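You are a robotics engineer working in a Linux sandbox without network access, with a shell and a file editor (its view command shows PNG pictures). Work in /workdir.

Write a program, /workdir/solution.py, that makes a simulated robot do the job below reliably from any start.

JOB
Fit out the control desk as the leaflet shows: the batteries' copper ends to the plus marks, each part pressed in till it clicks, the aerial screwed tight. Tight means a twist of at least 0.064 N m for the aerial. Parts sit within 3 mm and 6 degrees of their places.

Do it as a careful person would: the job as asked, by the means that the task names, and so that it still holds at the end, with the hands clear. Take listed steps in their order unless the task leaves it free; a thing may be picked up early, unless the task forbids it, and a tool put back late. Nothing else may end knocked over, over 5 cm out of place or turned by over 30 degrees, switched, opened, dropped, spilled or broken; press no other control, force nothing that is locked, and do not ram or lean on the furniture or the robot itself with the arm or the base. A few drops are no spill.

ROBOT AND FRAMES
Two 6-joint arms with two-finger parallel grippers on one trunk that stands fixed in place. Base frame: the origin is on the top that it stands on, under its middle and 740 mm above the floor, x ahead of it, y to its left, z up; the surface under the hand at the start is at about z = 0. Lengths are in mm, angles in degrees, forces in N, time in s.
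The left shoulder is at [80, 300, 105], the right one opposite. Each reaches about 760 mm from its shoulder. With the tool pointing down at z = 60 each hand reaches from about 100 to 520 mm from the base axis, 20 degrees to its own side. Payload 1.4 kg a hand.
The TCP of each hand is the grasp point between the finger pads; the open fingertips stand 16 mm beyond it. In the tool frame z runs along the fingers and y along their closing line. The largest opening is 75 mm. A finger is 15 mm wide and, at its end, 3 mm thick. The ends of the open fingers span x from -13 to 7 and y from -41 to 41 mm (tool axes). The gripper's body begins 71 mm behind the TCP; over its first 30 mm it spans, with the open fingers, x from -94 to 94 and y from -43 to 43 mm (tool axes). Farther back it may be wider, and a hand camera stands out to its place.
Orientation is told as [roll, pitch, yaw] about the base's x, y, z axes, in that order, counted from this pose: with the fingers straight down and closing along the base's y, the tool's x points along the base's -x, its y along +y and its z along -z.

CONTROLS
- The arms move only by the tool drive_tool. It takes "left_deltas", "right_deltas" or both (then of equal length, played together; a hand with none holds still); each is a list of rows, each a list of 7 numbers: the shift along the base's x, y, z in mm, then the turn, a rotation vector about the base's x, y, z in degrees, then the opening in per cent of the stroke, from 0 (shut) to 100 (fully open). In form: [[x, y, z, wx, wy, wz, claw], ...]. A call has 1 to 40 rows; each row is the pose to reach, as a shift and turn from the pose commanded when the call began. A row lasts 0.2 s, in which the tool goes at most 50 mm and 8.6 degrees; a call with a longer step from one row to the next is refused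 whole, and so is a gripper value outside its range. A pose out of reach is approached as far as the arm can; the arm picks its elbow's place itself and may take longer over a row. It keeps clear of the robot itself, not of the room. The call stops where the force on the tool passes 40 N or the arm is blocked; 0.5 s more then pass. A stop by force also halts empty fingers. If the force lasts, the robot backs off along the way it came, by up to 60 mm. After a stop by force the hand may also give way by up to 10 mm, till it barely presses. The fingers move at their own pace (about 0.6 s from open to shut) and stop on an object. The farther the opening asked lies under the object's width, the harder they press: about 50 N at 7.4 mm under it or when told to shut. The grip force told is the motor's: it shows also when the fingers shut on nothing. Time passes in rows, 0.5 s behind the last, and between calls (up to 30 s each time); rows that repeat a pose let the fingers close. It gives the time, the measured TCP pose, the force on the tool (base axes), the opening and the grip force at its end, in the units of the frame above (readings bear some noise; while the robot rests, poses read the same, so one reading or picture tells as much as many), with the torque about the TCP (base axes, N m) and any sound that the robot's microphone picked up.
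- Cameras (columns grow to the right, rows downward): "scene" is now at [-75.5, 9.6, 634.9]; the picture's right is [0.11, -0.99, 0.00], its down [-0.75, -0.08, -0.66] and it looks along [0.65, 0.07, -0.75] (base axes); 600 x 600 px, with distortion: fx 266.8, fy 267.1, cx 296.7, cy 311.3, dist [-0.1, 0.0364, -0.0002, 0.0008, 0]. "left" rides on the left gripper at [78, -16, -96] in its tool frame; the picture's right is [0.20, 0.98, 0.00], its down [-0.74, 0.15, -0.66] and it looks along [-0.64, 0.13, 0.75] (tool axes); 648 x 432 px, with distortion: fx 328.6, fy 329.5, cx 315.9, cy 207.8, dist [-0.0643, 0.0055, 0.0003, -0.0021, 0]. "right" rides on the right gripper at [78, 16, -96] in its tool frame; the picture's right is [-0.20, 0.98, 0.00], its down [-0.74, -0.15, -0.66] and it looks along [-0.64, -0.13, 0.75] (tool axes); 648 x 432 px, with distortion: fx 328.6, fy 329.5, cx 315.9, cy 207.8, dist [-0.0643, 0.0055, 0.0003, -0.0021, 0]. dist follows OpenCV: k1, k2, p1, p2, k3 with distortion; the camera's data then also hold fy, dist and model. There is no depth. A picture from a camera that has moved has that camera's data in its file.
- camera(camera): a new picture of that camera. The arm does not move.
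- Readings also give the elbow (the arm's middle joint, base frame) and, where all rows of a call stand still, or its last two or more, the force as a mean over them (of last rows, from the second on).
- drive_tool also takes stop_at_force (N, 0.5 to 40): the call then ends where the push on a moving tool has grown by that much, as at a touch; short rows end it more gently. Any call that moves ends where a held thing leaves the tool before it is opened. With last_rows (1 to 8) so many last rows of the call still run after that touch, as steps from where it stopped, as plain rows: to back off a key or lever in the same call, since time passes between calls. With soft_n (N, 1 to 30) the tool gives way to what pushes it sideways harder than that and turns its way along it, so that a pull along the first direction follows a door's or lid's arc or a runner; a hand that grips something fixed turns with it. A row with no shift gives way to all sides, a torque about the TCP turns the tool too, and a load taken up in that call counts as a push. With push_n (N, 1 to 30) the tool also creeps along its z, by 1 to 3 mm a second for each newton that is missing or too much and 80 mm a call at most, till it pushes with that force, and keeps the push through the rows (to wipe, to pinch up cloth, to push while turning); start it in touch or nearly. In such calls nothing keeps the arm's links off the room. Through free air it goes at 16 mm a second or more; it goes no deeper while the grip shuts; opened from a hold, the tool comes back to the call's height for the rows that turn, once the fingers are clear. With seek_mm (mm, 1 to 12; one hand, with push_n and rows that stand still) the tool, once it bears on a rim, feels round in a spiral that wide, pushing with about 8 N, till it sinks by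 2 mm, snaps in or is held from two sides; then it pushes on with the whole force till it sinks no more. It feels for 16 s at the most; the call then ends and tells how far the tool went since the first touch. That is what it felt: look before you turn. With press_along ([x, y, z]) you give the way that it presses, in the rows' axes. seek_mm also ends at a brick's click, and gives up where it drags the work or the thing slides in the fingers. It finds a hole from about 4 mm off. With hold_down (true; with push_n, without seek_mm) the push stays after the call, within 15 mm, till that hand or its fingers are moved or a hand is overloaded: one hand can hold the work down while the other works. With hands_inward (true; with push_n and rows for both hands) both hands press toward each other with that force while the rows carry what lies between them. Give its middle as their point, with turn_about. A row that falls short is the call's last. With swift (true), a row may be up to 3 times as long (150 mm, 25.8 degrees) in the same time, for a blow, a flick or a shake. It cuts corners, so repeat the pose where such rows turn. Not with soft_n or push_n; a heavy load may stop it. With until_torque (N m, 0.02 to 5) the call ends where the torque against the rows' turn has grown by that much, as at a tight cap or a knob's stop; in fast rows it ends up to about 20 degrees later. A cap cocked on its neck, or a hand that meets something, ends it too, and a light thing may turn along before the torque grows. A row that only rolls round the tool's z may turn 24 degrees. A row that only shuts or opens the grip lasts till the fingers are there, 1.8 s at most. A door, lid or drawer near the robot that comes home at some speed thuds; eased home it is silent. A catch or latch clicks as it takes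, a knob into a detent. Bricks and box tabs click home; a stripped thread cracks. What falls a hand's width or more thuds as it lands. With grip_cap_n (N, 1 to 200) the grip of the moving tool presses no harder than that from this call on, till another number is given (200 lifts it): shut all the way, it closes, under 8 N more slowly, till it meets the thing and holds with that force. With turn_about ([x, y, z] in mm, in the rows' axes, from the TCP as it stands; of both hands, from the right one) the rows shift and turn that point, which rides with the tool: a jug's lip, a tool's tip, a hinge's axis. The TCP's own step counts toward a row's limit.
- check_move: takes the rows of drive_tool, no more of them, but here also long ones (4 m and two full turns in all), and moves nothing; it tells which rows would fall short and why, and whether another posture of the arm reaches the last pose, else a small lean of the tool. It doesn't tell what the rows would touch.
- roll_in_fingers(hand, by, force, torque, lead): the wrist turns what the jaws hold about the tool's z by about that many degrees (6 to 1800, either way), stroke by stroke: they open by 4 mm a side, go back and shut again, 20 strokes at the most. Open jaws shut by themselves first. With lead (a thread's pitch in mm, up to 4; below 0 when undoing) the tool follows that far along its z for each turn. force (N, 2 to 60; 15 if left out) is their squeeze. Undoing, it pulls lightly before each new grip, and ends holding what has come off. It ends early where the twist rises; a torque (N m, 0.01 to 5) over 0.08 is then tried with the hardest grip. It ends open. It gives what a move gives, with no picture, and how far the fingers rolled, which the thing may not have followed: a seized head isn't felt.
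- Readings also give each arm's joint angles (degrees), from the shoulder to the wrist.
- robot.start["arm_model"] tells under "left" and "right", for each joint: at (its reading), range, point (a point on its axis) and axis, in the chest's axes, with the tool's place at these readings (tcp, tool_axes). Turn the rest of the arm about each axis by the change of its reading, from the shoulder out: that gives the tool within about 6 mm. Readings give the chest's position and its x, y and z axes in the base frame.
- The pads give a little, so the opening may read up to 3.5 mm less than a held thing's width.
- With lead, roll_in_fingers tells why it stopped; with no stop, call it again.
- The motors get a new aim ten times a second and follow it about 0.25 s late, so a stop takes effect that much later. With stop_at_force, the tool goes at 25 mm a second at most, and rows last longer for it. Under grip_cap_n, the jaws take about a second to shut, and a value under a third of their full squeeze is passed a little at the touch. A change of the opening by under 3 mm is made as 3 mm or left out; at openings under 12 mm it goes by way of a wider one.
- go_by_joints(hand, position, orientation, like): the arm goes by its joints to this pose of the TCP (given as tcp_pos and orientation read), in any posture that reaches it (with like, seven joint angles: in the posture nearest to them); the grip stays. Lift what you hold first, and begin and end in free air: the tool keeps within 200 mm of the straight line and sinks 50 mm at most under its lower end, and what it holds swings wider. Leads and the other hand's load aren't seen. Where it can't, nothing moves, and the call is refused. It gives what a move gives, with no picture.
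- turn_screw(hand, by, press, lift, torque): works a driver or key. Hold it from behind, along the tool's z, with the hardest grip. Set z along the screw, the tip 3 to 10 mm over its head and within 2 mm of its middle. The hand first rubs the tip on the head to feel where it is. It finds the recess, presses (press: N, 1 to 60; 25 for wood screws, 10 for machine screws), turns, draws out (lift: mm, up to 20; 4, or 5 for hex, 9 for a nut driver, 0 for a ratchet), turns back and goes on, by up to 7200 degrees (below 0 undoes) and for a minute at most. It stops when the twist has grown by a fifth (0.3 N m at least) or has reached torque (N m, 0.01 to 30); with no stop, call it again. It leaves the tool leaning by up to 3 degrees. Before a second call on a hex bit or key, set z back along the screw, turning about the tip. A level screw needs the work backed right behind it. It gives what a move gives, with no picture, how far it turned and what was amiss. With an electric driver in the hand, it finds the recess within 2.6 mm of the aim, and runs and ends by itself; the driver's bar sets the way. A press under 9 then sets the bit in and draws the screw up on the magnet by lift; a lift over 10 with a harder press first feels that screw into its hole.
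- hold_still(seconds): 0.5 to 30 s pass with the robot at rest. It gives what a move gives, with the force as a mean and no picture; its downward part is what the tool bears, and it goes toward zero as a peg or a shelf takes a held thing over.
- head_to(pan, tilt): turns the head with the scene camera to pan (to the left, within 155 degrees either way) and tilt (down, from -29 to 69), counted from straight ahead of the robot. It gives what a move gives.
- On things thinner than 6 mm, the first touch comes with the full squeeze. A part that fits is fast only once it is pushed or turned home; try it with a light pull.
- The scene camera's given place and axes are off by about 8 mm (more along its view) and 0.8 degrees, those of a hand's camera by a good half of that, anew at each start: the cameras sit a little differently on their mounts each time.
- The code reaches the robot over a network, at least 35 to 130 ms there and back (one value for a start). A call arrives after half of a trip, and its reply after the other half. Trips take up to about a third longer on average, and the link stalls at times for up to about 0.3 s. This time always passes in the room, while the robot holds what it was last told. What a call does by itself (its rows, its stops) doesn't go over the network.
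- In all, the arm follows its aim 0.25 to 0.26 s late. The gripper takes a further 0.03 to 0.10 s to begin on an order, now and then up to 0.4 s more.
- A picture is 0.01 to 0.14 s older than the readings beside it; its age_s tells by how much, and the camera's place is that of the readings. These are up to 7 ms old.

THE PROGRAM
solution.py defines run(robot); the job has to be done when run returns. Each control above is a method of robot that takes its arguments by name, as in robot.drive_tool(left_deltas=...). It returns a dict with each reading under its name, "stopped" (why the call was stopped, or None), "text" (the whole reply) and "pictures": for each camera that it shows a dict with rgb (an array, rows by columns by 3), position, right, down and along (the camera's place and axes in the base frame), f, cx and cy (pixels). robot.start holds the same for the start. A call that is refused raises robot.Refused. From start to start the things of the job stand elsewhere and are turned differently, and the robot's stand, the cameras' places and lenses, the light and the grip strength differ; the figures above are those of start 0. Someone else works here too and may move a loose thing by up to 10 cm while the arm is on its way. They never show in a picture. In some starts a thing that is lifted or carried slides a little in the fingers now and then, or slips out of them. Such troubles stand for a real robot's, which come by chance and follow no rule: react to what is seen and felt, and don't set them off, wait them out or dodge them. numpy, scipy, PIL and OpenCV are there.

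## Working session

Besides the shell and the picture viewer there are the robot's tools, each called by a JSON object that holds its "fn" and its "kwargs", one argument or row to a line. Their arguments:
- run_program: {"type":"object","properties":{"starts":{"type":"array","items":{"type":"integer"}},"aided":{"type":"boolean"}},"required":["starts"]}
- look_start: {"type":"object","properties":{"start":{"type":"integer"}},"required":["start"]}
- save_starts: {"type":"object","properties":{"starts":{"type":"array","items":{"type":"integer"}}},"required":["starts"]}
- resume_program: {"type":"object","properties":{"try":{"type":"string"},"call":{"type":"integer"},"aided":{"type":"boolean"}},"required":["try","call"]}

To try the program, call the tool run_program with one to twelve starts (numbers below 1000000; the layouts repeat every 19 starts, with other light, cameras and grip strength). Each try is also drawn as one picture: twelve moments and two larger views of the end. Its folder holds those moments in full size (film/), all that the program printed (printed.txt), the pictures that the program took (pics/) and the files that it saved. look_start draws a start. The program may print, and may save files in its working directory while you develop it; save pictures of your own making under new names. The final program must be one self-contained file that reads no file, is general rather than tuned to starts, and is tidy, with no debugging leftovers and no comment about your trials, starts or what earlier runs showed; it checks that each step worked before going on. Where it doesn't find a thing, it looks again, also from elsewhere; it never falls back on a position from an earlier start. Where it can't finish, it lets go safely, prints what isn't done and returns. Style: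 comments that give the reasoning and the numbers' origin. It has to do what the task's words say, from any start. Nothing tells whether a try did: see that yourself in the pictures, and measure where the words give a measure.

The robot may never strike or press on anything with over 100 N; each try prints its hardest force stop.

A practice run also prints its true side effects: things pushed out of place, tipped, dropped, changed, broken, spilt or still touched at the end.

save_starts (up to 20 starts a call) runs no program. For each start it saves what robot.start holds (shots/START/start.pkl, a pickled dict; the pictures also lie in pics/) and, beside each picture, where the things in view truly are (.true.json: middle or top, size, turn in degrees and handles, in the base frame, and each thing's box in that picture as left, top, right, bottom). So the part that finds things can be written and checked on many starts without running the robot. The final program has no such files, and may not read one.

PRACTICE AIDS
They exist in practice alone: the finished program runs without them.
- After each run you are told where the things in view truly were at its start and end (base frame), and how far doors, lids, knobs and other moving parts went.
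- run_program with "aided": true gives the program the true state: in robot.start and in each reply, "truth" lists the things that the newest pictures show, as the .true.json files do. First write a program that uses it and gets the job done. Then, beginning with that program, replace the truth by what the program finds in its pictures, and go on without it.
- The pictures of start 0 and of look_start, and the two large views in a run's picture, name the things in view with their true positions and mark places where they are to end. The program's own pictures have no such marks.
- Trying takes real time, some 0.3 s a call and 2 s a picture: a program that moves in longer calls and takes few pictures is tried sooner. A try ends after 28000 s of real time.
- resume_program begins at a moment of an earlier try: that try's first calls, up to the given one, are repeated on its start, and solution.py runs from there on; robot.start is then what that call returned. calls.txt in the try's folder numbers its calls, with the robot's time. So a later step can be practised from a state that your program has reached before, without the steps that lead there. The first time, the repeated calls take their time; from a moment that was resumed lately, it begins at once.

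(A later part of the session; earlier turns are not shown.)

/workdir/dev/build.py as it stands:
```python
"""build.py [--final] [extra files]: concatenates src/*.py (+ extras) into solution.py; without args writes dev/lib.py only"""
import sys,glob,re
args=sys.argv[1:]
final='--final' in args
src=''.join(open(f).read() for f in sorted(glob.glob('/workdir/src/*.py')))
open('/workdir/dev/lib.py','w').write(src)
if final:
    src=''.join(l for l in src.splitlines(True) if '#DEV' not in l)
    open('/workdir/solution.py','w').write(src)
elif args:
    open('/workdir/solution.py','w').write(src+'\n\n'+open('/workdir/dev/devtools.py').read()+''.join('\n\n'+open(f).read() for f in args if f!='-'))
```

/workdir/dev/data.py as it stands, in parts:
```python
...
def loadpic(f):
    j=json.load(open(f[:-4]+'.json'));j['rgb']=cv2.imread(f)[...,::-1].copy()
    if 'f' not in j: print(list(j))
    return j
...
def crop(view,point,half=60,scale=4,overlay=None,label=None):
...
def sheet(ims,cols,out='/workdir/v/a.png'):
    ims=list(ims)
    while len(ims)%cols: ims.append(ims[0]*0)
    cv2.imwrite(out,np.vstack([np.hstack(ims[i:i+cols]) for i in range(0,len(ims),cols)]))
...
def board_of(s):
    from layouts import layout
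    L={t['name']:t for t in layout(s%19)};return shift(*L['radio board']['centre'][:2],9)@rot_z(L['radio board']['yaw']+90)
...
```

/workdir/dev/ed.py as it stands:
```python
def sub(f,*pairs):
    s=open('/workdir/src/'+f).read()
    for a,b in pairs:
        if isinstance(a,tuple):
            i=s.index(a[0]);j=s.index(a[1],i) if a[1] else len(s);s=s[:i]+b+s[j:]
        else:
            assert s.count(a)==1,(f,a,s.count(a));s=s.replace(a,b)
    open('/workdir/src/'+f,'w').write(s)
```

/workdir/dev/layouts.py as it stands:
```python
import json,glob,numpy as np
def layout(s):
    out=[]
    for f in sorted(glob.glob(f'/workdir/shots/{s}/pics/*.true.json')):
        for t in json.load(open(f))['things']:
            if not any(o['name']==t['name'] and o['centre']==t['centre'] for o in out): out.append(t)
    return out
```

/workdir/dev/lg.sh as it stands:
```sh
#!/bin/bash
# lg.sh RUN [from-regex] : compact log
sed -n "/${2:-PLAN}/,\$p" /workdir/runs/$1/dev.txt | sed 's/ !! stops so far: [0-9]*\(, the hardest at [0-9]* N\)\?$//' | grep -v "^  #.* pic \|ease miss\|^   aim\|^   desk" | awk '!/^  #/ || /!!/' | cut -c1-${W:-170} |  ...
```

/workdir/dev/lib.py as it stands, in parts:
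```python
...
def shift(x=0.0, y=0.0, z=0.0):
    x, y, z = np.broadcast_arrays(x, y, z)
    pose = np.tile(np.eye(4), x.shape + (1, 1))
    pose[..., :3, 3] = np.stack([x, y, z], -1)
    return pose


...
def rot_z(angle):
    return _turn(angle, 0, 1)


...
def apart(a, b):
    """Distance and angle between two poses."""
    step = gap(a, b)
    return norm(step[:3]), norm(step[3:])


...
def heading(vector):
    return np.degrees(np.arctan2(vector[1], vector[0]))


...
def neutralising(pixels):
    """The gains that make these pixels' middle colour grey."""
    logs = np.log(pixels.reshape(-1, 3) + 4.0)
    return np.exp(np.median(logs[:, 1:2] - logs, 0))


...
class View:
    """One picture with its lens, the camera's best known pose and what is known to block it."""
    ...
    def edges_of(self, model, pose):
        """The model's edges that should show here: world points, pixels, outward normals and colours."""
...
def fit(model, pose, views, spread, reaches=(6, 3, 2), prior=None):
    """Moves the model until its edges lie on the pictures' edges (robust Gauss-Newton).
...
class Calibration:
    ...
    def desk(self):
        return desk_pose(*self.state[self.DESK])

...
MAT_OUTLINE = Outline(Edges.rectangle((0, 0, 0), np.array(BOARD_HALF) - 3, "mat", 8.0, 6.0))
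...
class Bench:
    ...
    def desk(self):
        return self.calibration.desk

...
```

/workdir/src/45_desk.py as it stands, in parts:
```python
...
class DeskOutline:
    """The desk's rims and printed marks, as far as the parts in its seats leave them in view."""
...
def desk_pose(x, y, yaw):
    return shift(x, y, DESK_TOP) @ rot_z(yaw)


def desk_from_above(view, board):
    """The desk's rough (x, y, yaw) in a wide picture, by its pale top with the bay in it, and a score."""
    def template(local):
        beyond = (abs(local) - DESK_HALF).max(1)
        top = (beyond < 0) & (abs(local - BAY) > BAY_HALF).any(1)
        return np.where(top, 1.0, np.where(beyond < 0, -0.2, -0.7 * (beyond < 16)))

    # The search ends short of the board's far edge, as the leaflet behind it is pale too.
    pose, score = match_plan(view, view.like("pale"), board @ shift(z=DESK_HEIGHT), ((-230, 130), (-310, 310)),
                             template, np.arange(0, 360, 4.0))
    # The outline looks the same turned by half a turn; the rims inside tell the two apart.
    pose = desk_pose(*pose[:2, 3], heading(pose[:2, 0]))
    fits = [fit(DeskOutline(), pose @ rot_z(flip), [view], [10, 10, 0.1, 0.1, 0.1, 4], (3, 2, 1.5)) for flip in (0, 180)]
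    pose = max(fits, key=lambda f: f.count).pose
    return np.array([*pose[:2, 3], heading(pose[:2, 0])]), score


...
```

{"fn": "run_program", "kwargs": {
  "starts": [57,58,61,67,68,69]
}}

```text
start 57: the program ran to its end; ended at 832 s after 640 calls; force stops 0; side effects: none; picture: runs/020_start57/film.png
truly, at the start (base frame, mm): control desk middle [324.0, 73.0, 35.0], turned -104.0 degrees; battery middle [202.0, 290.0, 16.0], turned -54.0 degrees; battery middle [256.0, 244.0, 16.0], turned 89.0 degrees; battery middle [302.0, 244.0, 16.0], turned -91.0 degrees; battery middle [453.0, 67.0, 16.0], turned -37.0 degrees; battery cover middle [401.0, -240.0, 20.0], turned 95.0 degrees; radio module middle [314.0, -232.0, 22.0], turned 74.0 degrees; trim knob middle [234.0, -121.0, 19.0], turned 106.0 degrees; arming plug middle [246.0, -191.0, 18.0], turned 28.0 degrees; joystick module middle [439.0, 241.0, 25.0], turned -14.0 degrees; joystick module middle [313.0, -109.0, 25.0], turned 133.0 degrees; aerial middle [352.0, 316.0, 55.0], turned -91.0 degrees; teal t-shirt middle [293.0, -461.0, 32.0], its own corners (two of the hem, then the upper outer ends) [[214.0, -465.0, 1.0], [286.0, -457.0, 1.0], [342.0, -559.0, 1.0], [238.0, -384.0, 1.0]], the middle of its top edge [377.0, -483.0, 5.0], 21% lying open; radio board middle [318.0, 38.0, 12.0], turned -91.0 degrees; duster middle [281.0, 564.0, 18.0], its own corners [[375.0, 616.0, 5.0], [372.0, 529.0, 10.0], [190.0, 557.0, 1.0], [243.0, 650.0, 1.0]], 25% lying open; control desk leaflet middle [602.0, 43.0, 133.0], turned -88.0 degrees
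truly, at the end (base frame, mm): control desk middle [324.0, 73.0, 35.0], turned -104.0 degrees; battery cover middle [306.0, 78.0, 52.0], turned 76.0 degrees; radio module middle [376.0, 94.0, 51.0], turned -104.0 degrees; trim knob middle [358.0, 30.0, 59.0], turned -153.0 degrees; arming plug middle [346.0, -22.0, 52.0], turned -110.0 degrees; joystick module middle [285.0, -9.0, 61.0], turned -13.0 degrees; joystick module middle [327.0, 164.0, 62.0], turned 77.0 degrees; aerial middle [388.0, 150.0, 96.0], turned -16.0 degrees; teal t-shirt middle [293.0, -461.0, 32.0], its own corners (two of the hem, then the upper outer ends) [[214.0, -465.0, 1.0], [286.0, -457.0, 1.0], [342.0, -559.0, 1.0], [238.0, -384.0, 1.0]], the middle of its top edge [377.0, -483.0, 5.0], 21% lying open; duster middle [281.0, 564.0, 18.0], its own corners [[375.0, 616.0, 5.0], [372.0, 529.0, 10.0], [190.0, 557.0, 1.0], [243.0, 650.0, 1.0]], 25% lying open
trim knob: the fingers missed the trim knob
The desk is fitted out.
t 831.8 cpu 74 pics 120

start 58: the program ran to its end; ended at 803 s after 602 calls; force stops 0; side effects: none; picture: runs/020_start58/film.png
truly, at the start (base frame, mm): control desk middle [262.0, 67.0, 35.0], turned 87.0 degrees; battery middle [172.0, 333.0, 16.0], turned -93.0 degrees; battery middle [205.0, 245.0, 16.0], turned 90.0 degrees; battery middle [387.0, 251.0, 16.0], turned 15.0 degrees; battery middle [406.0, 134.0, 16.0], turned -66.0 degrees; battery cover middle [417.0, -248.0, 20.0], turned 169.0 degrees; radio module middle [242.0, -221.0, 26.0], turned -75.0 degrees; trim knob middle [162.0, -164.0, 19.0], turned 93.0 degrees; arming plug middle [162.0, -210.0, 28.0], turned -90.0 degrees; joystick module middle [384.0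, 18.0, 25.0], turned 129.0 degrees; joystick module middle [235.0, -145.0, 37.0], turned -102.0 degrees; aerial middle [300.0, 318.0, 55.0], turned -90.0 degrees; teal t-shirt middle [243.0, -461.0, 32.0], its own corners (two of the hem, then the upper outer ends) [[164.0, -465.0, 1.0], [236.0, -457.0, 1.0], [292.0, -559.0, 1.0], [188.0, -384.0, 1.0]], the middle of its top edge [327.0, -483.0, 5.0], 21% lying open; control desk leaflet middle [554.0, 44.0, 133.0], turned -91.0 degrees; radio board middle [270.0, 40.0, 12.0], turned -90.0 degrees; duster middle [231.0, 564.0, 18.0], its own corners [[325.0, 616.0, 5.0], [322.0, 529.0, 10.0], [140.0, 557.0, 1.0], [193.0, 650.0, 1.0]], 25% lying open
truly, at the end (base frame, mm): control desk middle [262.0, 67.0, 35.0], turned 87.0 degrees; battery cover middle [280.0, 66.0, 52.0], turned -92.0 degrees; radio module middle [214.0, 37.0, 51.0], turned 87.0 degrees; trim knob middle [219.0, 103.0, 59.0], turned 149.0 degrees; arming plug middle [222.0, 157.0, 52.0], turned -40.0 degrees; joystick module middle [284.0, 156.0, 62.0], turned -93.0 degrees; joystick module middle [276.0, -23.0, 61.0], turned -93.0 degrees; aerial middle [214.0, -21.0, 96.0], turned 98.0 degrees; teal t-shirt middle [243.0, -461.0, 32.0], its own corners (two of the hem, then the upper outer ends) [[164.0, -465.0, 1.0], [236.0, -457.0, 1.0], [292.0, -559.0, 1.0], [188.0, -384.0, 1.0]], the middle of its top edge [327.0, -483.0, 5.0], 21% lying open; duster middle [231.0, 564.0, 18.0], its own corners [[325.0, 616.0, 5.0], [322.0, 529.0, 10.0], [140.0, 557.0, 1.0], [193.0, 650.0, 1.0]], 25% lying open
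The desk is fitted out.
t 803.1 cpu 71 pics 111

start 61: the program ran to its end; ended at 815 s after 608 calls; force stops 0; side effects: none; picture: runs/020_start61/film.png
truly, at the start (base frame, mm): control desk middle [318.0, -34.0, 35.0], turned -100.0 degrees; battery middle [104.0, 148.0, 7.0], turned -78.0 degrees; battery middle [272.0, 308.0, 7.0], turned 154.0 degrees; battery middle [277.0, 149.0, 16.0], turned -76.0 degrees; battery middle [347.0, 145.0, 16.0], turned -90.0 degrees; battery cover middle [394.0, -378.0, 19.0], turned 82.0 degrees; radio module middle [257.0, -271.0, 22.0], turned -73.0 degrees; trim knob middle [308.0, -311.0, 19.0], turned -164.0 degrees; arming plug middle [212.0, -310.0, 28.0], turned -90.0 degrees; joystick module middle [415.0, 135.0, 37.0], turned -82.0 degrees; joystick module middle [308.0, -229.0, 25.0], turned 104.0 degrees; aerial middle [350.0, 218.0, 55.0], turned -90.0 degrees; duster middle [281.0, 464.0, 18.0], its own corners [[375.0, 516.0, 5.0], [372.0, 429.0, 10.0], [190.0, 457.0, 1.0], [243.0, 550.0, 1.0]], 25% lying open; radio board middle [320.0, -60.0, 12.0], turned -90.0 degrees; teal t-shirt middle [293.0, -561.0, 32.0], its own corners (two of the hem, then the upper outer ends) [[214.0, -565.0, 1.0], [286.0, -557.0, 1.0], [342.0, -659.0, 1.0], [238.0, -484.0, 1.0]], the middle of its top edge [377.0, -583.0, 5.0], 21% lying open; control desk leaflet middle [597.0, -45.0, 133.0], turned -92.0 degrees
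truly, at the end (base frame, mm): control desk middle [318.0, -34.0, 35.0], turned -100.0 degrees; battery cover middle [300.0, -31.0, 52.0], turned -100.0 degrees; radio module middle [369.0, -10.0, 50.0], turned -100.0 degrees; trim knob middle [355.0, -75.0, 59.0], turned -168.0 degrees; arming plug middle [346.0, -128.0, 52.0], turned -107.0 degrees; joystick module middle [316.0, 57.0, 61.0], turned 169.0 degrees; joystick module middle [285.0, -118.0, 61.0], turned -10.0 degrees; aerial middle [377.0, 47.0, 96.0], turned 144.0 degrees; duster middle [281.0, 464.0, 18.0], its own corners [[375.0, 516.0, 5.0], [372.0, 429.0, 10.0], [190.0, 457.0, 1.0], [243.0, 550.0, 1.0]], 25% lying open; teal t-shirt middle [293.0, -561.0, 32.0], its own corners (two of the hem, then the upper outer ends) [[214.0, -565.0, 1.0], [286.0, -557.0, 1.0], [342.0, -659.0, 1.0], [238.0, -484.0, 1.0]], the middle of its top edge [377.0, -583.0, 5.0], 21% lying open
battery: the arm can't get that close to itself
joystick module: the joystick module isn't as it was last seen
The desk is fitted out.
t 815.0 cpu 77 pics 113

start 67: the program ran to its end; ended at 1302 s after 907 calls; force stops 0; side effects: none; picture: runs/020_start67/film.png
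truly, at the start (base frame, mm): control desk middle [330.0, 40.0, 35.0], turned -90.0 degrees; battery middle [205.0, 317.0, 16.0], turned -150.0 degrees; battery middle [255.0, 245.0, 16.0], turned 90.0 degrees; battery middle [446.0, 81.0, 16.0], turned 48.0 degrees; battery middle [410.0, 256.0, 16.0], turned -42.0 degrees; battery cover middle [416.0, -245.0, 20.0], turned -101.0 degrees; radio module middle [278.0, -239.0, 22.0], turned -122.0 degrees; trim knob middle [212.0, -130.0, 19.0], turned -90.0 degrees; arming plug middle [234.0, -191.0, 18.0], turned 49.0 degrees; joystick module middle [438.0, 154.0, 25.0], turned 140.0 degrees; joystick module middle [450.0, 21.0, 25.0], turned -82.0 degrees; aerial middle [350.0, 318.0, 55.0], turned -90.0 degrees; teal t-shirt middle [293.0, -461.0, 32.0], its own corners (two of the hem, then the upper outer ends) [[214.0, -465.0, 1.0], [286.0, -457.0, 1.0], [342.0, -559.0, 1.0], [238.0, -384.0, 1.0]], the middle of its top edge [377.0, -483.0, 5.0], 21% lying open; radio board middle [320.0, 40.0, 12.0], turned -90.0 degrees; duster middle [281.0, 564.0, 18.0], its own corners [[375.0, 616.0, 5.0], [372.0, 529.0, 10.0], [190.0, 557.0, 1.0], [243.0, 650.0, 1.0]], 25% lying open; control desk leaflet middle [598.0, 54.0, 133.0], turned -88.0 degrees
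truly, at the end (base frame, mm): control desk middle [330.0, 40.0, 35.0], turned -90.0 degrees; battery cover middle [312.0, 40.0, 52.0], turned -90.0 degrees; radio module middle [376.0, 72.0, 50.0], turned -90.0 degrees; trim knob middle [374.0, 6.0, 59.0], turned -135.0 degrees; arming plug middle [374.0, -48.0, 52.0], turned -29.0 degrees; joystick module middle [312.0, 130.0, 62.0], turned 90.0 degrees; joystick module middle [312.0, -49.0, 61.0], turned 0.0 degrees; aerial middle [374.0, 130.0, 96.0], turned 135.0 degrees; teal t-shirt middle [293.0, -461.0, 32.0], its own corners (two of the hem, then the upper outer ends) [[214.0, -465.0, 1.0], [286.0, -457.0, 1.0], [342.0, -559.0, 1.0], [238.0, -384.0, 1.0]], the middle of its top edge [377.0, -483.0, 5.0], 21% lying open; duster middle [281.0, 564.0, 18.0], its own corners [[375.0, 616.0, 5.0], [372.0, 529.0, 10.0], [190.0, 557.0, 1.0], [243.0, 650.0, 1.0]], 25% lying open
battery: the arm can't get that close to itself
battery: the fingers met something on their way
battery: the fingers met something on their way
battery: the fingers met something on their way
battery: the fingers met something on their way
battery: the arm can't get that close to itself
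battery: the arm can't get that close to itself
battery: the arm can't get that close to itself
battery: the arm fell short of a pose
battery: the fingers met something on their way
battery: the fingers met something on their way
battery: the battery can't be fitted as it lies in the fingers
arming plug: the fingers met something on their way
joystick module: the joystick module isn't as it was last seen
joystick module: the joystick module isn't as it was last seen
joystick module: the joystick module can't be fitted as it lies in the fingers
joystick module: the arm can't get that close to itself
joystick module: the joystick module isn't as it was last seen
joystick module: the joystick module isn't as it was last seen
joystick module: the joystick module isn't as it was last seen
joystick module: the joystick module isn't as it was last seen
The desk is fitted out.
t 1301.9 cpu 134 pics 182

start 68: the program ran to its end; ended at 710 s after 554 calls; force stops 0; side effects: none; picture: runs/020_start68/film.png
truly, at the start (base frame, mm): control desk middle [266.0, 74.0, 35.0], turned 3.0 degrees; battery middle [184.0, 303.0, 16.0], turned 163.0 degrees; battery middle [255.0, 386.0, 16.0], turned 165.0 degrees; battery middle [301.0, 345.0, 16.0], turned -90.0 degrees; battery middle [347.0, 345.0, 16.0], turned -90.0 degrees; battery cover middle [395.0, -82.0, 20.0], turned -87.0 degrees; radio module middle [292.0, -121.0, 26.0], turned -75.0 degrees; trim knob middle [208.0, -49.0, 19.0], turned 85.0 degrees; arming plug middle [240.0, -103.0, 18.0], turned 4.0 degrees; joystick module middle [451.0, 173.0, 25.0], turned 81.0 degrees; joystick module middle [304.0, 286.0, 25.0], turned 122.0 degrees; aerial middle [350.0, 418.0, 55.0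], turned -90.0 degrees; teal t-shirt middle [293.0, -361.0, 32.0], its own corners (two of the hem, then the upper outer ends) [[214.0, -365.0, 1.0], [286.0, -357.0, 1.0], [342.0, -459.0, 1.0], [238.0, -284.0, 1.0]], the middle of its top edge [377.0, -383.0, 5.0], 21% lying open; radio board middle [320.0, 140.0, 12.0], turned -90.0 degrees; control desk leaflet middle [603.0, 251.0, 133.0], turned -90.0 degrees; duster middle [281.0, 664.0, 18.0], its own corners [[375.0, 716.0, 5.0], [372.0, 629.0, 10.0], [190.0, 657.0, 1.0], [243.0, 750.0, 1.0]], 25% lying open
truly, at the end (base frame, mm): control desk middle [266.0, 74.0, 35.0], turned 3.0 degrees; battery cover middle [267.0, 56.0, 52.0], turned -177.0 degrees; radio module middle [232.0, 118.0, 51.0], turned 3.0 degrees; trim knob middle [298.0, 120.0, 59.0], turned 76.0 degrees; arming plug middle [352.0, 122.0, 52.0], turned 46.0 degrees; joystick module middle [356.0, 60.0, 61.0], turned 93.0 degrees; joystick module middle [178.0, 52.0, 61.0], turned -87.0 degrees; aerial middle [174.0, 114.0, 96.0], turned -150.0 degrees; teal t-shirt middle [293.0, -361.0, 32.0], its own corners (two of the hem, then the upper outer ends) [[214.0, -365.0, 1.0], [286.0, -357.0, 1.0], [342.0, -459.0, 1.0], [238.0, -284.0, 1.0]], the middle of its top edge [377.0, -383.0, 5.0], 21% lying open
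battery: the arm can't get that close to itself
battery: the arm can't get that close to itself
battery: the arm can't get that close to itself
The desk is fitted out.
t 709.9 cpu 66 pics 103

start 69: the program ran to its end; ended at 1177 s after 882 calls; force stops 0; side effects: none; picture: runs/020_start69/film.png
truly, at the start (base frame, mm): control desk middle [330.0, 40.0, 35.0], turned -90.0 degrees; battery middle [155.0, 249.0, 12.0], turned -172.0 degrees; battery middle [60.0, 103.0, 7.0], turned 160.0 degrees; battery middle [281.0, 217.0, 16.0], turned 121.0 degrees; battery middle [436.0, -12.0, 16.0], turned -162.0 degrees; battery cover middle [439.0, -260.0, 20.0], turned 15.0 degrees; radio module middle [292.0, -221.0, 26.0], turned -75.0 degrees; trim knob middle [212.0, -130.0, 19.0], turned -90.0 degrees; arming plug middle [212.0, -210.0, 28.0], turned -90.0 degrees; joystick module middle [349.0, 201.0, 25.0], turned -16.0 degrees; joystick module middle [290.0, -110.0, 25.0], turned 37.0 degrees; aerial middle [350.0, 318.0, 55.0], turned -90.0 degrees; teal t-shirt middle [293.0, -461.0, 32.0], its own corners (two of the hem, then the upper outer ends) [[214.0, -465.0, 1.0], [286.0, -457.0, 1.0], [342.0, -559.0, 1.0], [238.0, -384.0, 1.0]], the middle of its top edge [377.0, -483.0, 5.0], 21% lying open; control desk leaflet middle [592.0, 96.0, 133.0], turned -88.0 degrees; radio board middle [320.0, 40.0, 12.0], turned -90.0 degrees; duster middle [281.0, 564.0, 18.0], its own corners [[375.0, 616.0, 5.0], [372.0, 529.0, 10.0], [190.0, 557.0, 1.0], [243.0, 650.0, 1.0]], 25% lying open
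truly, at the end (base frame, mm): control desk middle [330.0, 41.0, 35.0], turned -90.0 degrees; battery cover middle [312.0, 40.0, 52.0], turned 90.0 degrees; radio module middle [376.0, 73.0, 50.0], turned -90.0 degrees; trim knob middle [374.0, 7.0, 59.0], turned -134.0 degrees; arming plug middle [374.0, -47.0, 52.0], turned -143.0 degrees; joystick module middle [312.0, -48.0, 62.0], turned 90.0 degrees; joystick module middle [311.0, 130.0, 61.0], turned -90.0 degrees; aerial middle [373.0, 131.0, 96.0], turned 143.0 degrees; teal t-shirt middle [293.0, -461.0, 32.0], its own corners (two of the hem, then the upper outer ends) [[214.0, -465.0, 1.0], [286.0, -457.0, 1.0], [342.0, -559.0, 1.0], [238.0, -384.0, 1.0]], the middle of its top edge [377.0, -483.0, 5.0], 21% lying open; duster middle [281.0, 564.0, 18.0], its own corners [[375.0, 616.0, 5.0], [372.0, 529.0, 10.0], [190.0, 557.0, 1.0], [243.0, 650.0, 1.0]], 25% lying open
battery: the battery isn't as it was last seen
battery: the battery isn't as it was last seen
battery: the battery couldn't be set down as planned
arming plug: the arming plug isn't as it was last seen
joystick module: the joystick module isn't as it was last seen
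joystick module: the joystick module isn't as it was last seen
The desk is fitted out.
t 1177.2 cpu 130 pics 175
```

```bash
cd /workdir; cp solution.py dev/sol020.py; dev/lg.sh 020_start67 "SURVEY" | grep -v "^   load\|touch\|chance\|pressed\|every row\|heard: snap" | cut -c1-130 | sed -n 1,60p
```

```text
SURVEY [3.2 3.6 3.2 2.5] [0, 0, 0, 0, 0, 0, 0] [352.6  42.9] 1.48
PLAN battery [409.9 253.7  15.8] left 0 7.3 False
   hover battery [411.1 256.7  15.8] moved [3.1 0.1] cost 4.06 score 0.91 rise -0.82
   seated [-0.1 -0.2 -2.5 -0.7 -0.2  1.3] 0.79 0.83
PLAN battery [255.  242.4  15.8] left 0 14.39 False
   hover battery [256.4 243.1  15.8] moved [1.6 0.2] cost 4.39 score 0.91 rise -0.6
   seated [-0.1  0.  -1.8 -1.4 -0.1  0.4] 0.83 0.85
PLAN battery [445.6  81.5  16. ] left 0 27.57 False
   hover battery [447.1  81.8  16. ] moved [1.5 1.3] cost 24.32 score 0.87 rise 0.55
   seated [-0.2 -0.  -2.1 -0.7 -0.  -0.4] 0.8 0.84
PLAN battery [206.7 315.4  15.9] left 5 77.6 True
   hover battery [205.7 319.1  16.1] moved [3.9 0.5] cost 2.66 score 0.92 rise -1.34
   down [-0.6 -1.7  9.6 -0.1  0.  -0.2] as planned
    found battery [163.2 127.8  10.4] up [-0.  0.  1.] 0.59 ['battery']
    found battery [164.3 128.1  10.7] up [-0.  0.  1.] 0.81 ['battery']
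PLAN battery [164.3 128.1   6.9] left 0 9.78 False
  #143 check l 26r [  34.9   50.  -108.6   28.9   19.8  166.4  100. ] t None !! left hand would fall short: row 23, 24, 25, 26 (ro
SETBACK the arm can't get that close to itself
PLAN battery [164.3 128.1   6.9] right 5 23.15 False
   hover battery [166.1 130.3   7. ] moved [2.8 4. ] cost 15.85 score 0.81 rise 2.13
SETBACK the fingers met something on their way
  #153 drive r 6r [ 0.3  0.  36.6  0.3  0.1 -0.  29.3] t 212.4 [158.3 128.7  90.4] [ 1.3 -0.4 33.3] [-0.4 -1.6 -0.2] 22.1 !! right
    found battery [166.1 132.7  10.5] up [-0. -0.  1.] 0.78 ['battery']
PLAN battery [166.1 132.7   6.9] left 2 28.12 False
    doubt battery [166.1 132.7   6.9] 0.17 0.26
    found battery [158.1 122.4   9.2] up [-0. -0.  1.] 0.48 ['battery']
   hover battery [158.1 122.4   6.8] moved [13.   3.6] cost 20.46 score 0.48 rise 2.43
SETBACK the fingers met something on their way
    found battery [162.3 128.5  10.6] up [-0. -0.  1.] 0.77 ['battery']
PLAN battery [162.3 128.5   6.8] right 7 32.2 False
   hover battery [166.1 131.2   6.8] moved [4.6 5.2] cost 23.09 score 0.77 rise 3.71
SETBACK the fingers met something on their way
    found battery [165.9 132.5  11.2] up [-0. -0.  1.] 0.79 ['battery']
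PLAN battery [165.9 132.5   6.9] left 0 36.31 False
    doubt battery [165.9 132.5   6.9] 0.41 0.38
    found battery [162.  122.4   7.4] up [-0.  0.  1.] 0.45 ['battery']
   hover battery [162.  122.4   6.8] moved [11.9  9.7] cost 5.27 score 0.45 rise 0.51
SETBACK the fingers met something on their way
    found battery [118.5 198.9   8.1] up [ 0. -0.  1.] 0.99 []
PLAN battery [118.5 198.9   6.9] left 2 106.6 False
  #198 check l 9r [ -80.5   50.  -104.2   -9.9   32.9   34.8  100. ] t None !! left hand would fall short: row 7, 8, 9 (row 7: the
SETBACK the arm can't get that close to itself
PLAN battery [118.5 198.9   6.9] left 25 142.27 True
  #199 check l 18r [ -68.9   54.3 -101.3   20.5   19.5 -144.   100. ] t None !! left hand would fall short: row 13, 14, 15, 16, 17
SETBACK the arm can't get that close to itself
PLAN battery [118.5 198.9   6.9] left 27 145.05 True
  #200 check l 18r [ -65.    56.5 -100.3   -1.5    0.7 -144.5  100. ] t None !! left hand would fall short: row 12, 17, 18 (row 12
SETBACK the arm can't get that close to itself
PLAN battery [118.5 198.9   6.9] left 12 146.03 True
   hover battery [114.9 200.9   7. ] moved [4.1 0.4] cost 36.72 score 0.99 rise 2.13
  #210 drive l 5r [ 0.9  0.4 34.5  0.1  0.1 -0.1  0. ] t 299.2 [115.7 199.1  39.6] [ -1.7  29.4 -54.8] [-1.2  3.2 -1.2] 49.1 !! le
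SETBACK the arm fell short of a pose
  #211 drive l 6r [ 0. -0. 35.  0. -0.  0.  0.] t 300.0 [116.1 199.3  39.6] [ -1.7  29.4 -54.7] [-0.6  0.6 -0.9] 49.1 !! left hand
   down [-0.5  0.2 12.2 -0.3  0.  -0.3] as planned
    doubt battery [170.7  20.7   6.8] 0.23 0.72
    found battery [167.3  22.7   8.4] up [-0.  0.  1.] 0.51 ['battery']
    found battery [163.9  20.3   6.4] up [-0. -0.  1.] 0.68 ['battery']
PLAN battery [163.9  20.3   6.8] right 5 35.92 False
   hover battery [169.6  21.6   6.8] moved [5.9 2.1] cost 4.51 score 0.68 rise 0.32
SETBACK the fingers met something on their way
```

```bash
cd /workdir/dev; cat > t53.py <<'E'
from data import *
import re
for d in sorted(glob.glob('/workdir/runs/01[689]_*')+glob.glob('/workdir/runs/0[2-9][0-9]_*')):
    s=int(d.split('start')[1]);B=board_of(s)
    l=[l for l in open(d+'/dev.txt') if l.startswith('SURVEY')] if os.path.exists(d+'/dev.txt') else []
    if not l: continue
    m=re.findall(r'\[([^\]]*)\] (\S+)$',l[0].strip())
    if not m: continue
    xy=np.array(m[0][0].split(),float);print(d[-11:],s%19,xy-B[:2,3],round(float(m[0][1])-heading(B[:2,0]),1),end=' | ')
E
python3 t53.py; ls ../shots | tr '\n' ' '
```

```text
018_start40 2 [-8.1  1.7] 0.0 | 018_start43 5 [-9.5 -0.7] 0.2 | 018_start44 6 [-5.7 -6.8] -0.6 | 018_start45 7 [-6.   0.4] -1.2 | 018_start47 9 [9.3 0.4] 0.4 | 018_start48 10 [ 2.3 -1.1] -0.0 | 018_start49 11 [ 8.2 -3.8] -0.3 | 018_start51 13 [5.8 5.5] 1.2 | 018_start53 15 [-5.5 -1.9] -1.5 | 018_start54 16 [11.7 -6. ] -0.7 | 018_start55 17 [-2.3 -3.3] 0.5 | 018_start56 18 [-12.6  -4.6] -0.6 | 019_start57 0 [-15.6  -0.6] 0.3 | 019_start58 1 [-1.2 -2.9] -0.5 | 019_start60 3 [-3.7 -4.3] -1.6 | 019_start61 4 [-10.1  -4.3] -0.6 | 019_start63 6 [-1.3 -4. ] -0.4 | 019_start65 8 [-14.    7.5] 1.6 | 019_start67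 10 [32.5  2.6] 1.4 | 019_start68 11 [14.6 -2. ] 0.0 | 019_start69 12 [23.1  4.9] 3.4 | 019_start71 14 [-1.1  2.4] 0.3 | 019_start74 17 [-1.7  1.9] 0.4 | 019_start75 18 [-18.5  -5.1] -0.8 | 020_start57 0 [-13.9  -0.4] 0.4 | 020_start58 1 [-2.5 -1.7] 0.1 | 020_start61 4 [-18.5  -3.9] -0.6 | 020_start67 10 [32.6  2.9] 1.5 | 020_start68 11 [16.7 -2.9] 0.1 | 020_start69 12 [22.   4.3] 3.4 | 0 1 10 11 12 13 14 15 16 17 18 2 3 4 5 6 7 8 9 
```

```bash
cd /workdir/dev; ls ../runs/020_start67/pics | head -8; cat > t54.py <<'E'
from data import *
from layouts import layout
import lib
ims=[]
for d in sorted(glob.glob('/workdir/runs/01[89]_*')):
    s=int(d.split('start')[1]);B=board_of(s);L={t['name']:t for t in layout(s%19)}
    pic=loadpic(d+'/pics/000_scene.png');b=Bench(pic)
    D=L['control desk'];dtrue=np.array(D['centre'][:2])
    print(d[-11:],s%19,'board',b.board[:2,3]-B[:2,3],round(heading(b.board[:2,0])-heading(B[:2,0]),1),'desk',b.desk[:2,3]-dtrue)
    if s in (67,69,75,57):
        v=View(pic,None,neutralising(pic['rgb']));_,px,_,_=v.edges_of(MAT_OUTLINE,b.board)
        ims.append(crop(v,b.board[:3,3],140,2.3,[(px,(0,255,0))],d[-11:])[::-1,::-1].copy())
sheet(ims,2)
E
python3 t54.py 2>&1 | grep -v "^scene"
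```

```text
000_left.json
000_left.png
000_right.json
000_right.png
000_scene.json
000_scene.png
004_left.json
004_left.png
Traceback (most recent call last):
  File "/workdir/dev/t54.py", line 7, in <module>
    pic=loadpic(d+'/pics/000_scene.png');b=Bench(pic)
                                           ~~~~~^^^^^
  File "/workdir/dev/lib.py", line 1601, in __init__
    log("scene", desk, board_score, desk_score)  #DEV
    ^^^
NameError: name 'log' is not defined
```

View /workdir/v/a.png

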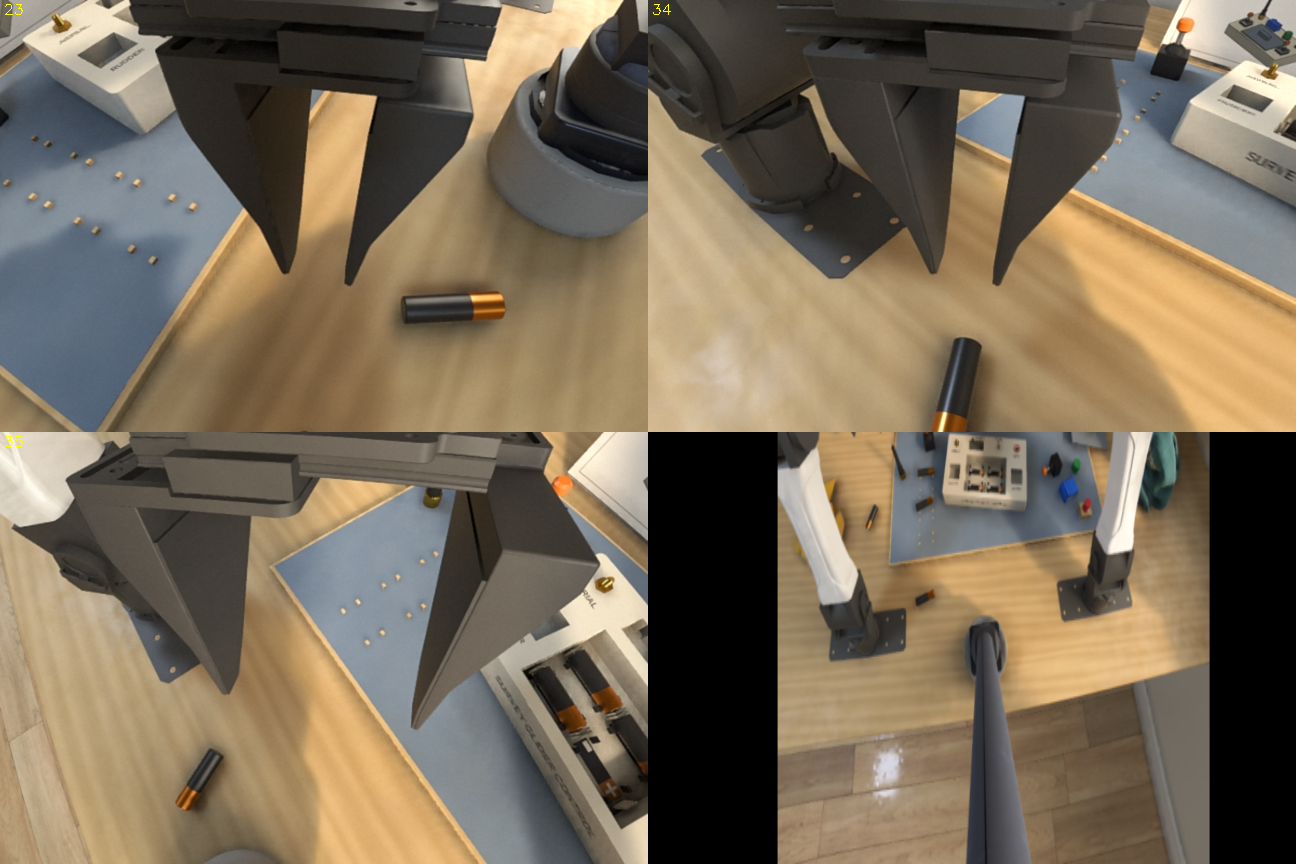

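```bash
cd /workdir/dev; sed -i 's/^import lib$/import lib;lib.log=lambda *a:None/' t54.py; python3 t54.py 2>&1
```

```text
018_start40 2 board [ 9.  21.7] -0.5 desk [ 4.5 17.8]
018_start43 5 board [8.3 3.2] 0.5 desk [5.8 0.7]
018_start44 6 board [4.6 1.1] 0.4 desk [3.  1.6]
018_start45 7 board [ 6.2 -1.1] 0.0 desk [10.6 -1.2]
018_start47 9 board [15.6 -7.6] 0.3 desk [ 7.3 -7.6]
018_start48 10 board [ 6.4 -3.3] -0.2 desk [ 4.4 -3.2]
018_start49 11 board [-5.2 -7.1] 0.1 desk [-2.5 -7.1]
018_start51 13 board [ 6.5 -3.7] 0.3 desk [-14.2  -4.3]
018_start53 15 board [14.   3.2] 0.4 desk [15.6  4.4]
018_start54 16 board [13.3 -5. ] 0.4 desk [16.7 -2.4]
018_start55 17 board [-0.5  0.1] -0.2 desk [-3.4 -1.2]
018_start56 18 board [-2.6  2.9] -1.1 desk [-1.6  0.2]
019_start57 0 board [-9.3  3.1] 1.0 desk [-4.   4.3]
019_start58 1 board [12.7  4.4] 0.3 desk [13.5  0.8]
019_start60 3 board [2.7 2.7] -0.0 desk [3.5 2.3]
019_start61 4 board [ 1.  -0.4] 0.4 desk [ 6.3 -2.5]
019_start63 6 board [10.   7.1] 0.0 desk [14.2  5.9]
019_start65 8 board [ 5.  -1.9] -0.8 desk [ 2.  -2.1]
019_start67 10 board [9.4 8.3] 0.6 desk [-17.8   8.1]
019_start68 11 board [-4.2 -2.5] 0.5 desk [-0.2 -2.5]
019_start69 12 board [-9.3 -4.1] 0.0 desk [-38.   -3.1]
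019_start71 14 board [-8.9  5.1] -0.0 desk [-13.5   5.5]
019_start74 17 board [-3.5 -9.4] -0.1 desk [-6.5 -8.6]
019_start75 18 board [ 7.3 -2.8] -1.5 desk [ 3.8 -3.2]
```

View /workdir/v/a.png

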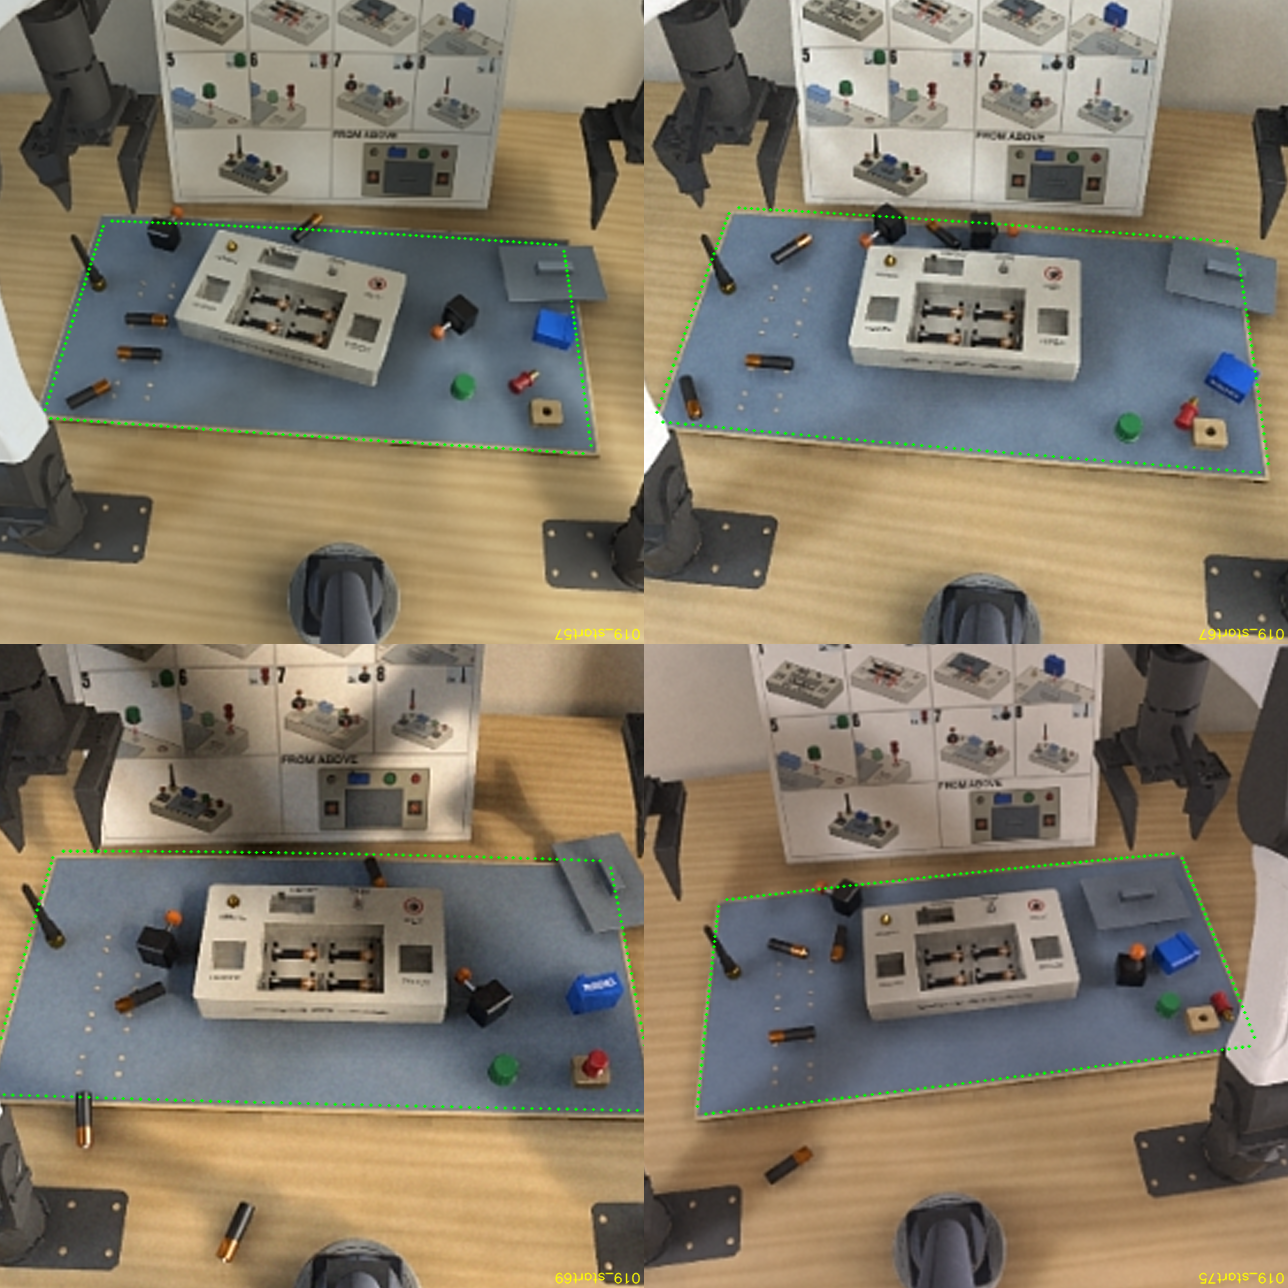

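```bash
cd /workdir/dev; cat ../src/25_colours.py; sed -n 80,160p ../src/45_desk.py; cat > /tmp/e.py <<'E'
from ed import sub
sub('45_desk.py',
 ('''    # The outline looks the same turned by half a turn; the rims inside tell the two apart.
    pose = desk_pose(*pose[:2, 3], heading(pose[:2, 0]))
    fits = [fit(DeskOutline(), pose @ rot_z(flip), [view], [10, 10, 0.1, 0.1, 0.1, 4], (3, 2, 1.5)) for flip in (0, 180)]
''', '''    # The outline looks the same turned by half a turn, and the pale front may pass for a part of the top. The rims inside tell.
    pose = desk_pose(*pose[:2, 3], heading(pose[:2, 0]))
    fits = [fit(DeskOutline(), shift(farther) @ pose @ rot_z(flip), [view], [10, 10, 0.1, 0.1, 0.1, 4], (3, 2, 1.5))
            for flip in (0, 180) for farther in range(0, 40, 8)]
'''))
E
PYTHONPATH=.:$PYTHONPATH python3 /tmp/e.py; python3 build.py; python3 t54.py
```

```text
# ---------------------------------------------------------------------------
# Colours, after a white balance on the desk's top. Hue is what glints and shadows
# change least, so most colours are a band of hue and a least saturation.
# ---------------------------------------------------------------------------

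COLOURS = {  # middle hue, half width, saturation from which it begins to count, and counts fully
    "copper": (27, 9, 0.42, 0.58), "orange": (20, 10, 0.30, 0.48), "gold": (46, 9, 0.36, 0.48),
    "red": (356, 13, 0.25, 0.45), "green": (135, 35, 0.18, 0.35), "blue": (222, 18, 0.36, 0.50),
    "mat": (213, 25, 0.10, 0.18)}


def neutralising(pixels):
    """The gains that make these pixels' middle colour grey."""
    logs = np.log(pixels.reshape(-1, 3) + 4.0)
    return np.exp(np.median(logs[:, 1:2] - logs, 0))


def likeness(rgb, colour):
    """0..1: how much white-balanced pixels look like one of the things' colours."""
    hsv = cv2.cvtColor(np.ascontiguousarray(rgb, np.float32).reshape(1, -1, 3), cv2.COLOR_RGB2HSV)
    hue, saturation, value = np.moveaxis(hsv.reshape(rgb.shape), -1, 0)
    if colour == "dark":
        return ramp(value, 0.52, 0.30) * ramp(saturation, 0.50, 0.30)
    if colour == "dim":  # a dark thing in any light
        return ramp(value, 0.90, 0.60) * ramp(saturation, 0.50, 0.30)
    if colour == "pale":
        return ramp(saturation, 0.24, 0.14) * ramp(value, 0.45, 0.6)
    if colour == "slate":  # the cover: the mat's hue at about half its saturation, or a glint
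        return ramp(saturation, 0.28, 0.20) * ramp(rgb[..., 2] - rgb[..., 0], -0.03, 0.03) * ramp(value, 0.25, 0.40)
    middle, half, faint, full = COLOURS[colour]
    return ramp(abs((hue - middle + 180) % 360 - 180), half + 5, half - 2) * ramp(saturation, faint, full) * ramp(value, 0.06, 0.14)
    field, starts = edge_field(view, 2.5), []
    for yaw in np.arange(-turn, turn + 0.1, 2.5):
        scores = edge_scores(view, field, view.project(apply(rot_z(yaw), points) + pose[:3, 3] + shifts[:, None]), normals)
        starts += [(scores[k], np.r_[shifts[k], 0, 0, yaw]) for k in np.argsort(-scores)[:3]]
    starts.sort(key=lambda s: -s[0])
    return max((fit(model, nudged(pose, step), [view], [10, 10, 10, 4, 4, 4], (10, 7, 4, 3, 2)) for _, step in starts[:6]),
               key=lambda f: f.count)


def desk_balance(view, desk):
    """The gains that make the desk's bare top grey in this camera."""
    pixels = view.project(apply(desk, np.c_[(*grid(np.arange(-110, 111, 10.0), (-62, 26, 62)), np.zeros(69))]))
    return neutralising(view.lookup(view.picture["rgb"], pixels[view.shows(pixels)]))


def plus_evidence(view, desk):
    """For each cradle, how much more copper-coloured its printed battery is at the +x end than at the other."""
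    x, y = grid(np.arange(9.0, 22.0, 1.5), (-4.5, -3, 3, 4.5))  # beside the white signs
    eye, evidence = apply(inverse(desk), [view.eye])[0], []
    for cradle in CRADLES:
        points = np.array([np.c_[end * x, y, np.zeros(len(x))] for end in (1, -1)]) + (*cradle, BAY_FLOOR)
        at_rim = points + (eye - points) * (-BAY_FLOOR / (eye[2] - BAY_FLOOR))
        pixels = view.project(apply(desk, points))
        copper = view.lookup(np.maximum(view.like("copper"), view.like("orange")), pixels)
        copper *= view.shows(pixels) & (abs(at_rim[..., :2] - BAY) < BAY_HALF).all(-1)
        evidence.append(copper[0].mean() - copper[1].mean())
    return np.array(evidence)


class Calibration:
    """A Kalman filter for where the hands truly are, fed by their views of the desk.

    The tool's true pose differs from the read one mainly by a steady offset of each joint,
    plus a small shift of the arm's base. The desk's (x, y, yaw) is estimated along with them.
    """

    SLOTS = {"left": slice(0, 9), "right": slice(9, 18)}
    DESK = slice(18, 21)

    def __init__(self, desk):
        self.state = np.r_[np.zeros(18), desk]
        # The desk's first pose comes from the scene camera, whose place is only known roughly.
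        self.cover = np.diag(np.square([1, 1, 1, 2.5, 2.5, 2.5, 4, 4, 2] * 2 + [15, 15, 2]))

    @property
    def desk(self):
        return desk_pose(*self.state[self.DESK])

    def move_desk(self, pose):
        self.state[self.DESK] = *pose[:2, 3], heading(pose[:2, 0])

    def tool(self, hand, q, state=None):
        """The true tool pose at the read joint angles q."""
        own = (self.state if state is None else state)[self.SLOTS[hand]]
        return shift(*own[6:]) @ forward(hand, q + own[:6])

    def joints(self, hand, tool):
        """The joint angles that are read when the tool truly is at this pose."""
        own = self.state[self.SLOTS[hand]]
        return solve(hand, shift(*-own[6:]) @ tool) - own[:6]

    def learn(self, hand, q, seen):
        """Takes in the desk as fitted in a picture that was placed by the present calibration."""
        tool = self.tool(hand, q)

        def miss(state):
            return gap(tool @ inverse(self.tool(hand, q, state)) @ desk_pose(*state[self.DESK]), seen.pose)

        # Steady offsets explain the readings to about 0.6 mm and 0.15 degrees.
        noise = np.linalg.inv(seen.information + 1e-3 * np.eye(6)) + np.diag(np.square([0.7] * 3 + [0.17] * 3))
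        state = self.state
        for _ in range(2):
            now = miss(state)
            slope = np.stack([(now - miss(state + 0.01 * e)) / 0.01 for e in np.eye(21)], 1)
            expected = slope @ self.cover @ slope.T + noise
            innovation = now + slope @ (state - self.state)
            gain = self.cover @ slope.T @ np.linalg.inv(expected)
            state = self.state + gain @ innovation
        surprise = innovation @ np.linalg.solve(expected, innovation)
        self.state, self.cover = state, self.cover - gain @ slope @ self.cover
        return surprise
018_start40 2 board [ 9.  21.7] -0.5 desk [ 4.5 17.8]
018_start43 5 board [8.3 3.2] 0.5 desk [5.8 0.7]
018_start44 6 board [4.6 1.1] 0.4 desk [3.  1.6]
018_start45 7 board [ 6.2 -1.1] 0.0 desk [10.6 -1.2]
018_start47 9 board [15.6 -7.6] 0.3 desk [ 7.3 -7.6]
018_start48 10 board [ 6.4 -3.3] -0.2 desk [ 4.4 -3.2]
018_start49 11 board [-5.2 -7.1] 0.1 desk [-2.5 -7.1]
018_start51 13 board [ 6.5 -3.7] 0.3 desk [10.8 -3.8]
018_start53 15 board [14.   3.2] 0.4 desk [15.6  4.4]
018_start54 16 board [13.3 -5. ] 0.4 desk [16.7 -2.4]
018_start55 17 board [-0.5  0.1] -0.2 desk [-3.4 -1.2]
018_start56 18 board [-2.6  2.9] -1.1 desk [-1.5  0.2]
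019_start57 0 board [-9.3  3.1] 1.0 desk [-3.9  4.7]
019_start58 1 board [12.7  4.4] 0.3 desk [39.1  1.4]
019_start60 3 board [2.7 2.7] -0.0 desk [3.6 2.3]
019_start61 4 board [ 1.  -0.4] 0.4 desk [ 6.3 -2.5]
019_start63 6 board [10.   7.1] 0.0 desk [14.2  5.9]
019_start65 8 board [ 5.  -1.9] -0.8 desk [ 2.  -2.1]
019_start67 10 board [9.4 8.3] 0.6 desk [2.1 7.8]
019_start68 11 board [-4.2 -2.5] 0.5 desk [-0.3 -2.5]
019_start69 12 board [-9.3 -4.1] 0.0 desk [-16.2  -3.5]
019_start71 14 board [-8.9  5.1] -0.0 desk [-13.5   5.5]
019_start74 17 board [-3.5 -9.4] -0.1 desk [-6.5 -8.6]
019_start75 18 board [ 7.3 -2.8] -1.5 desk [ 3.8 -3.2]
```

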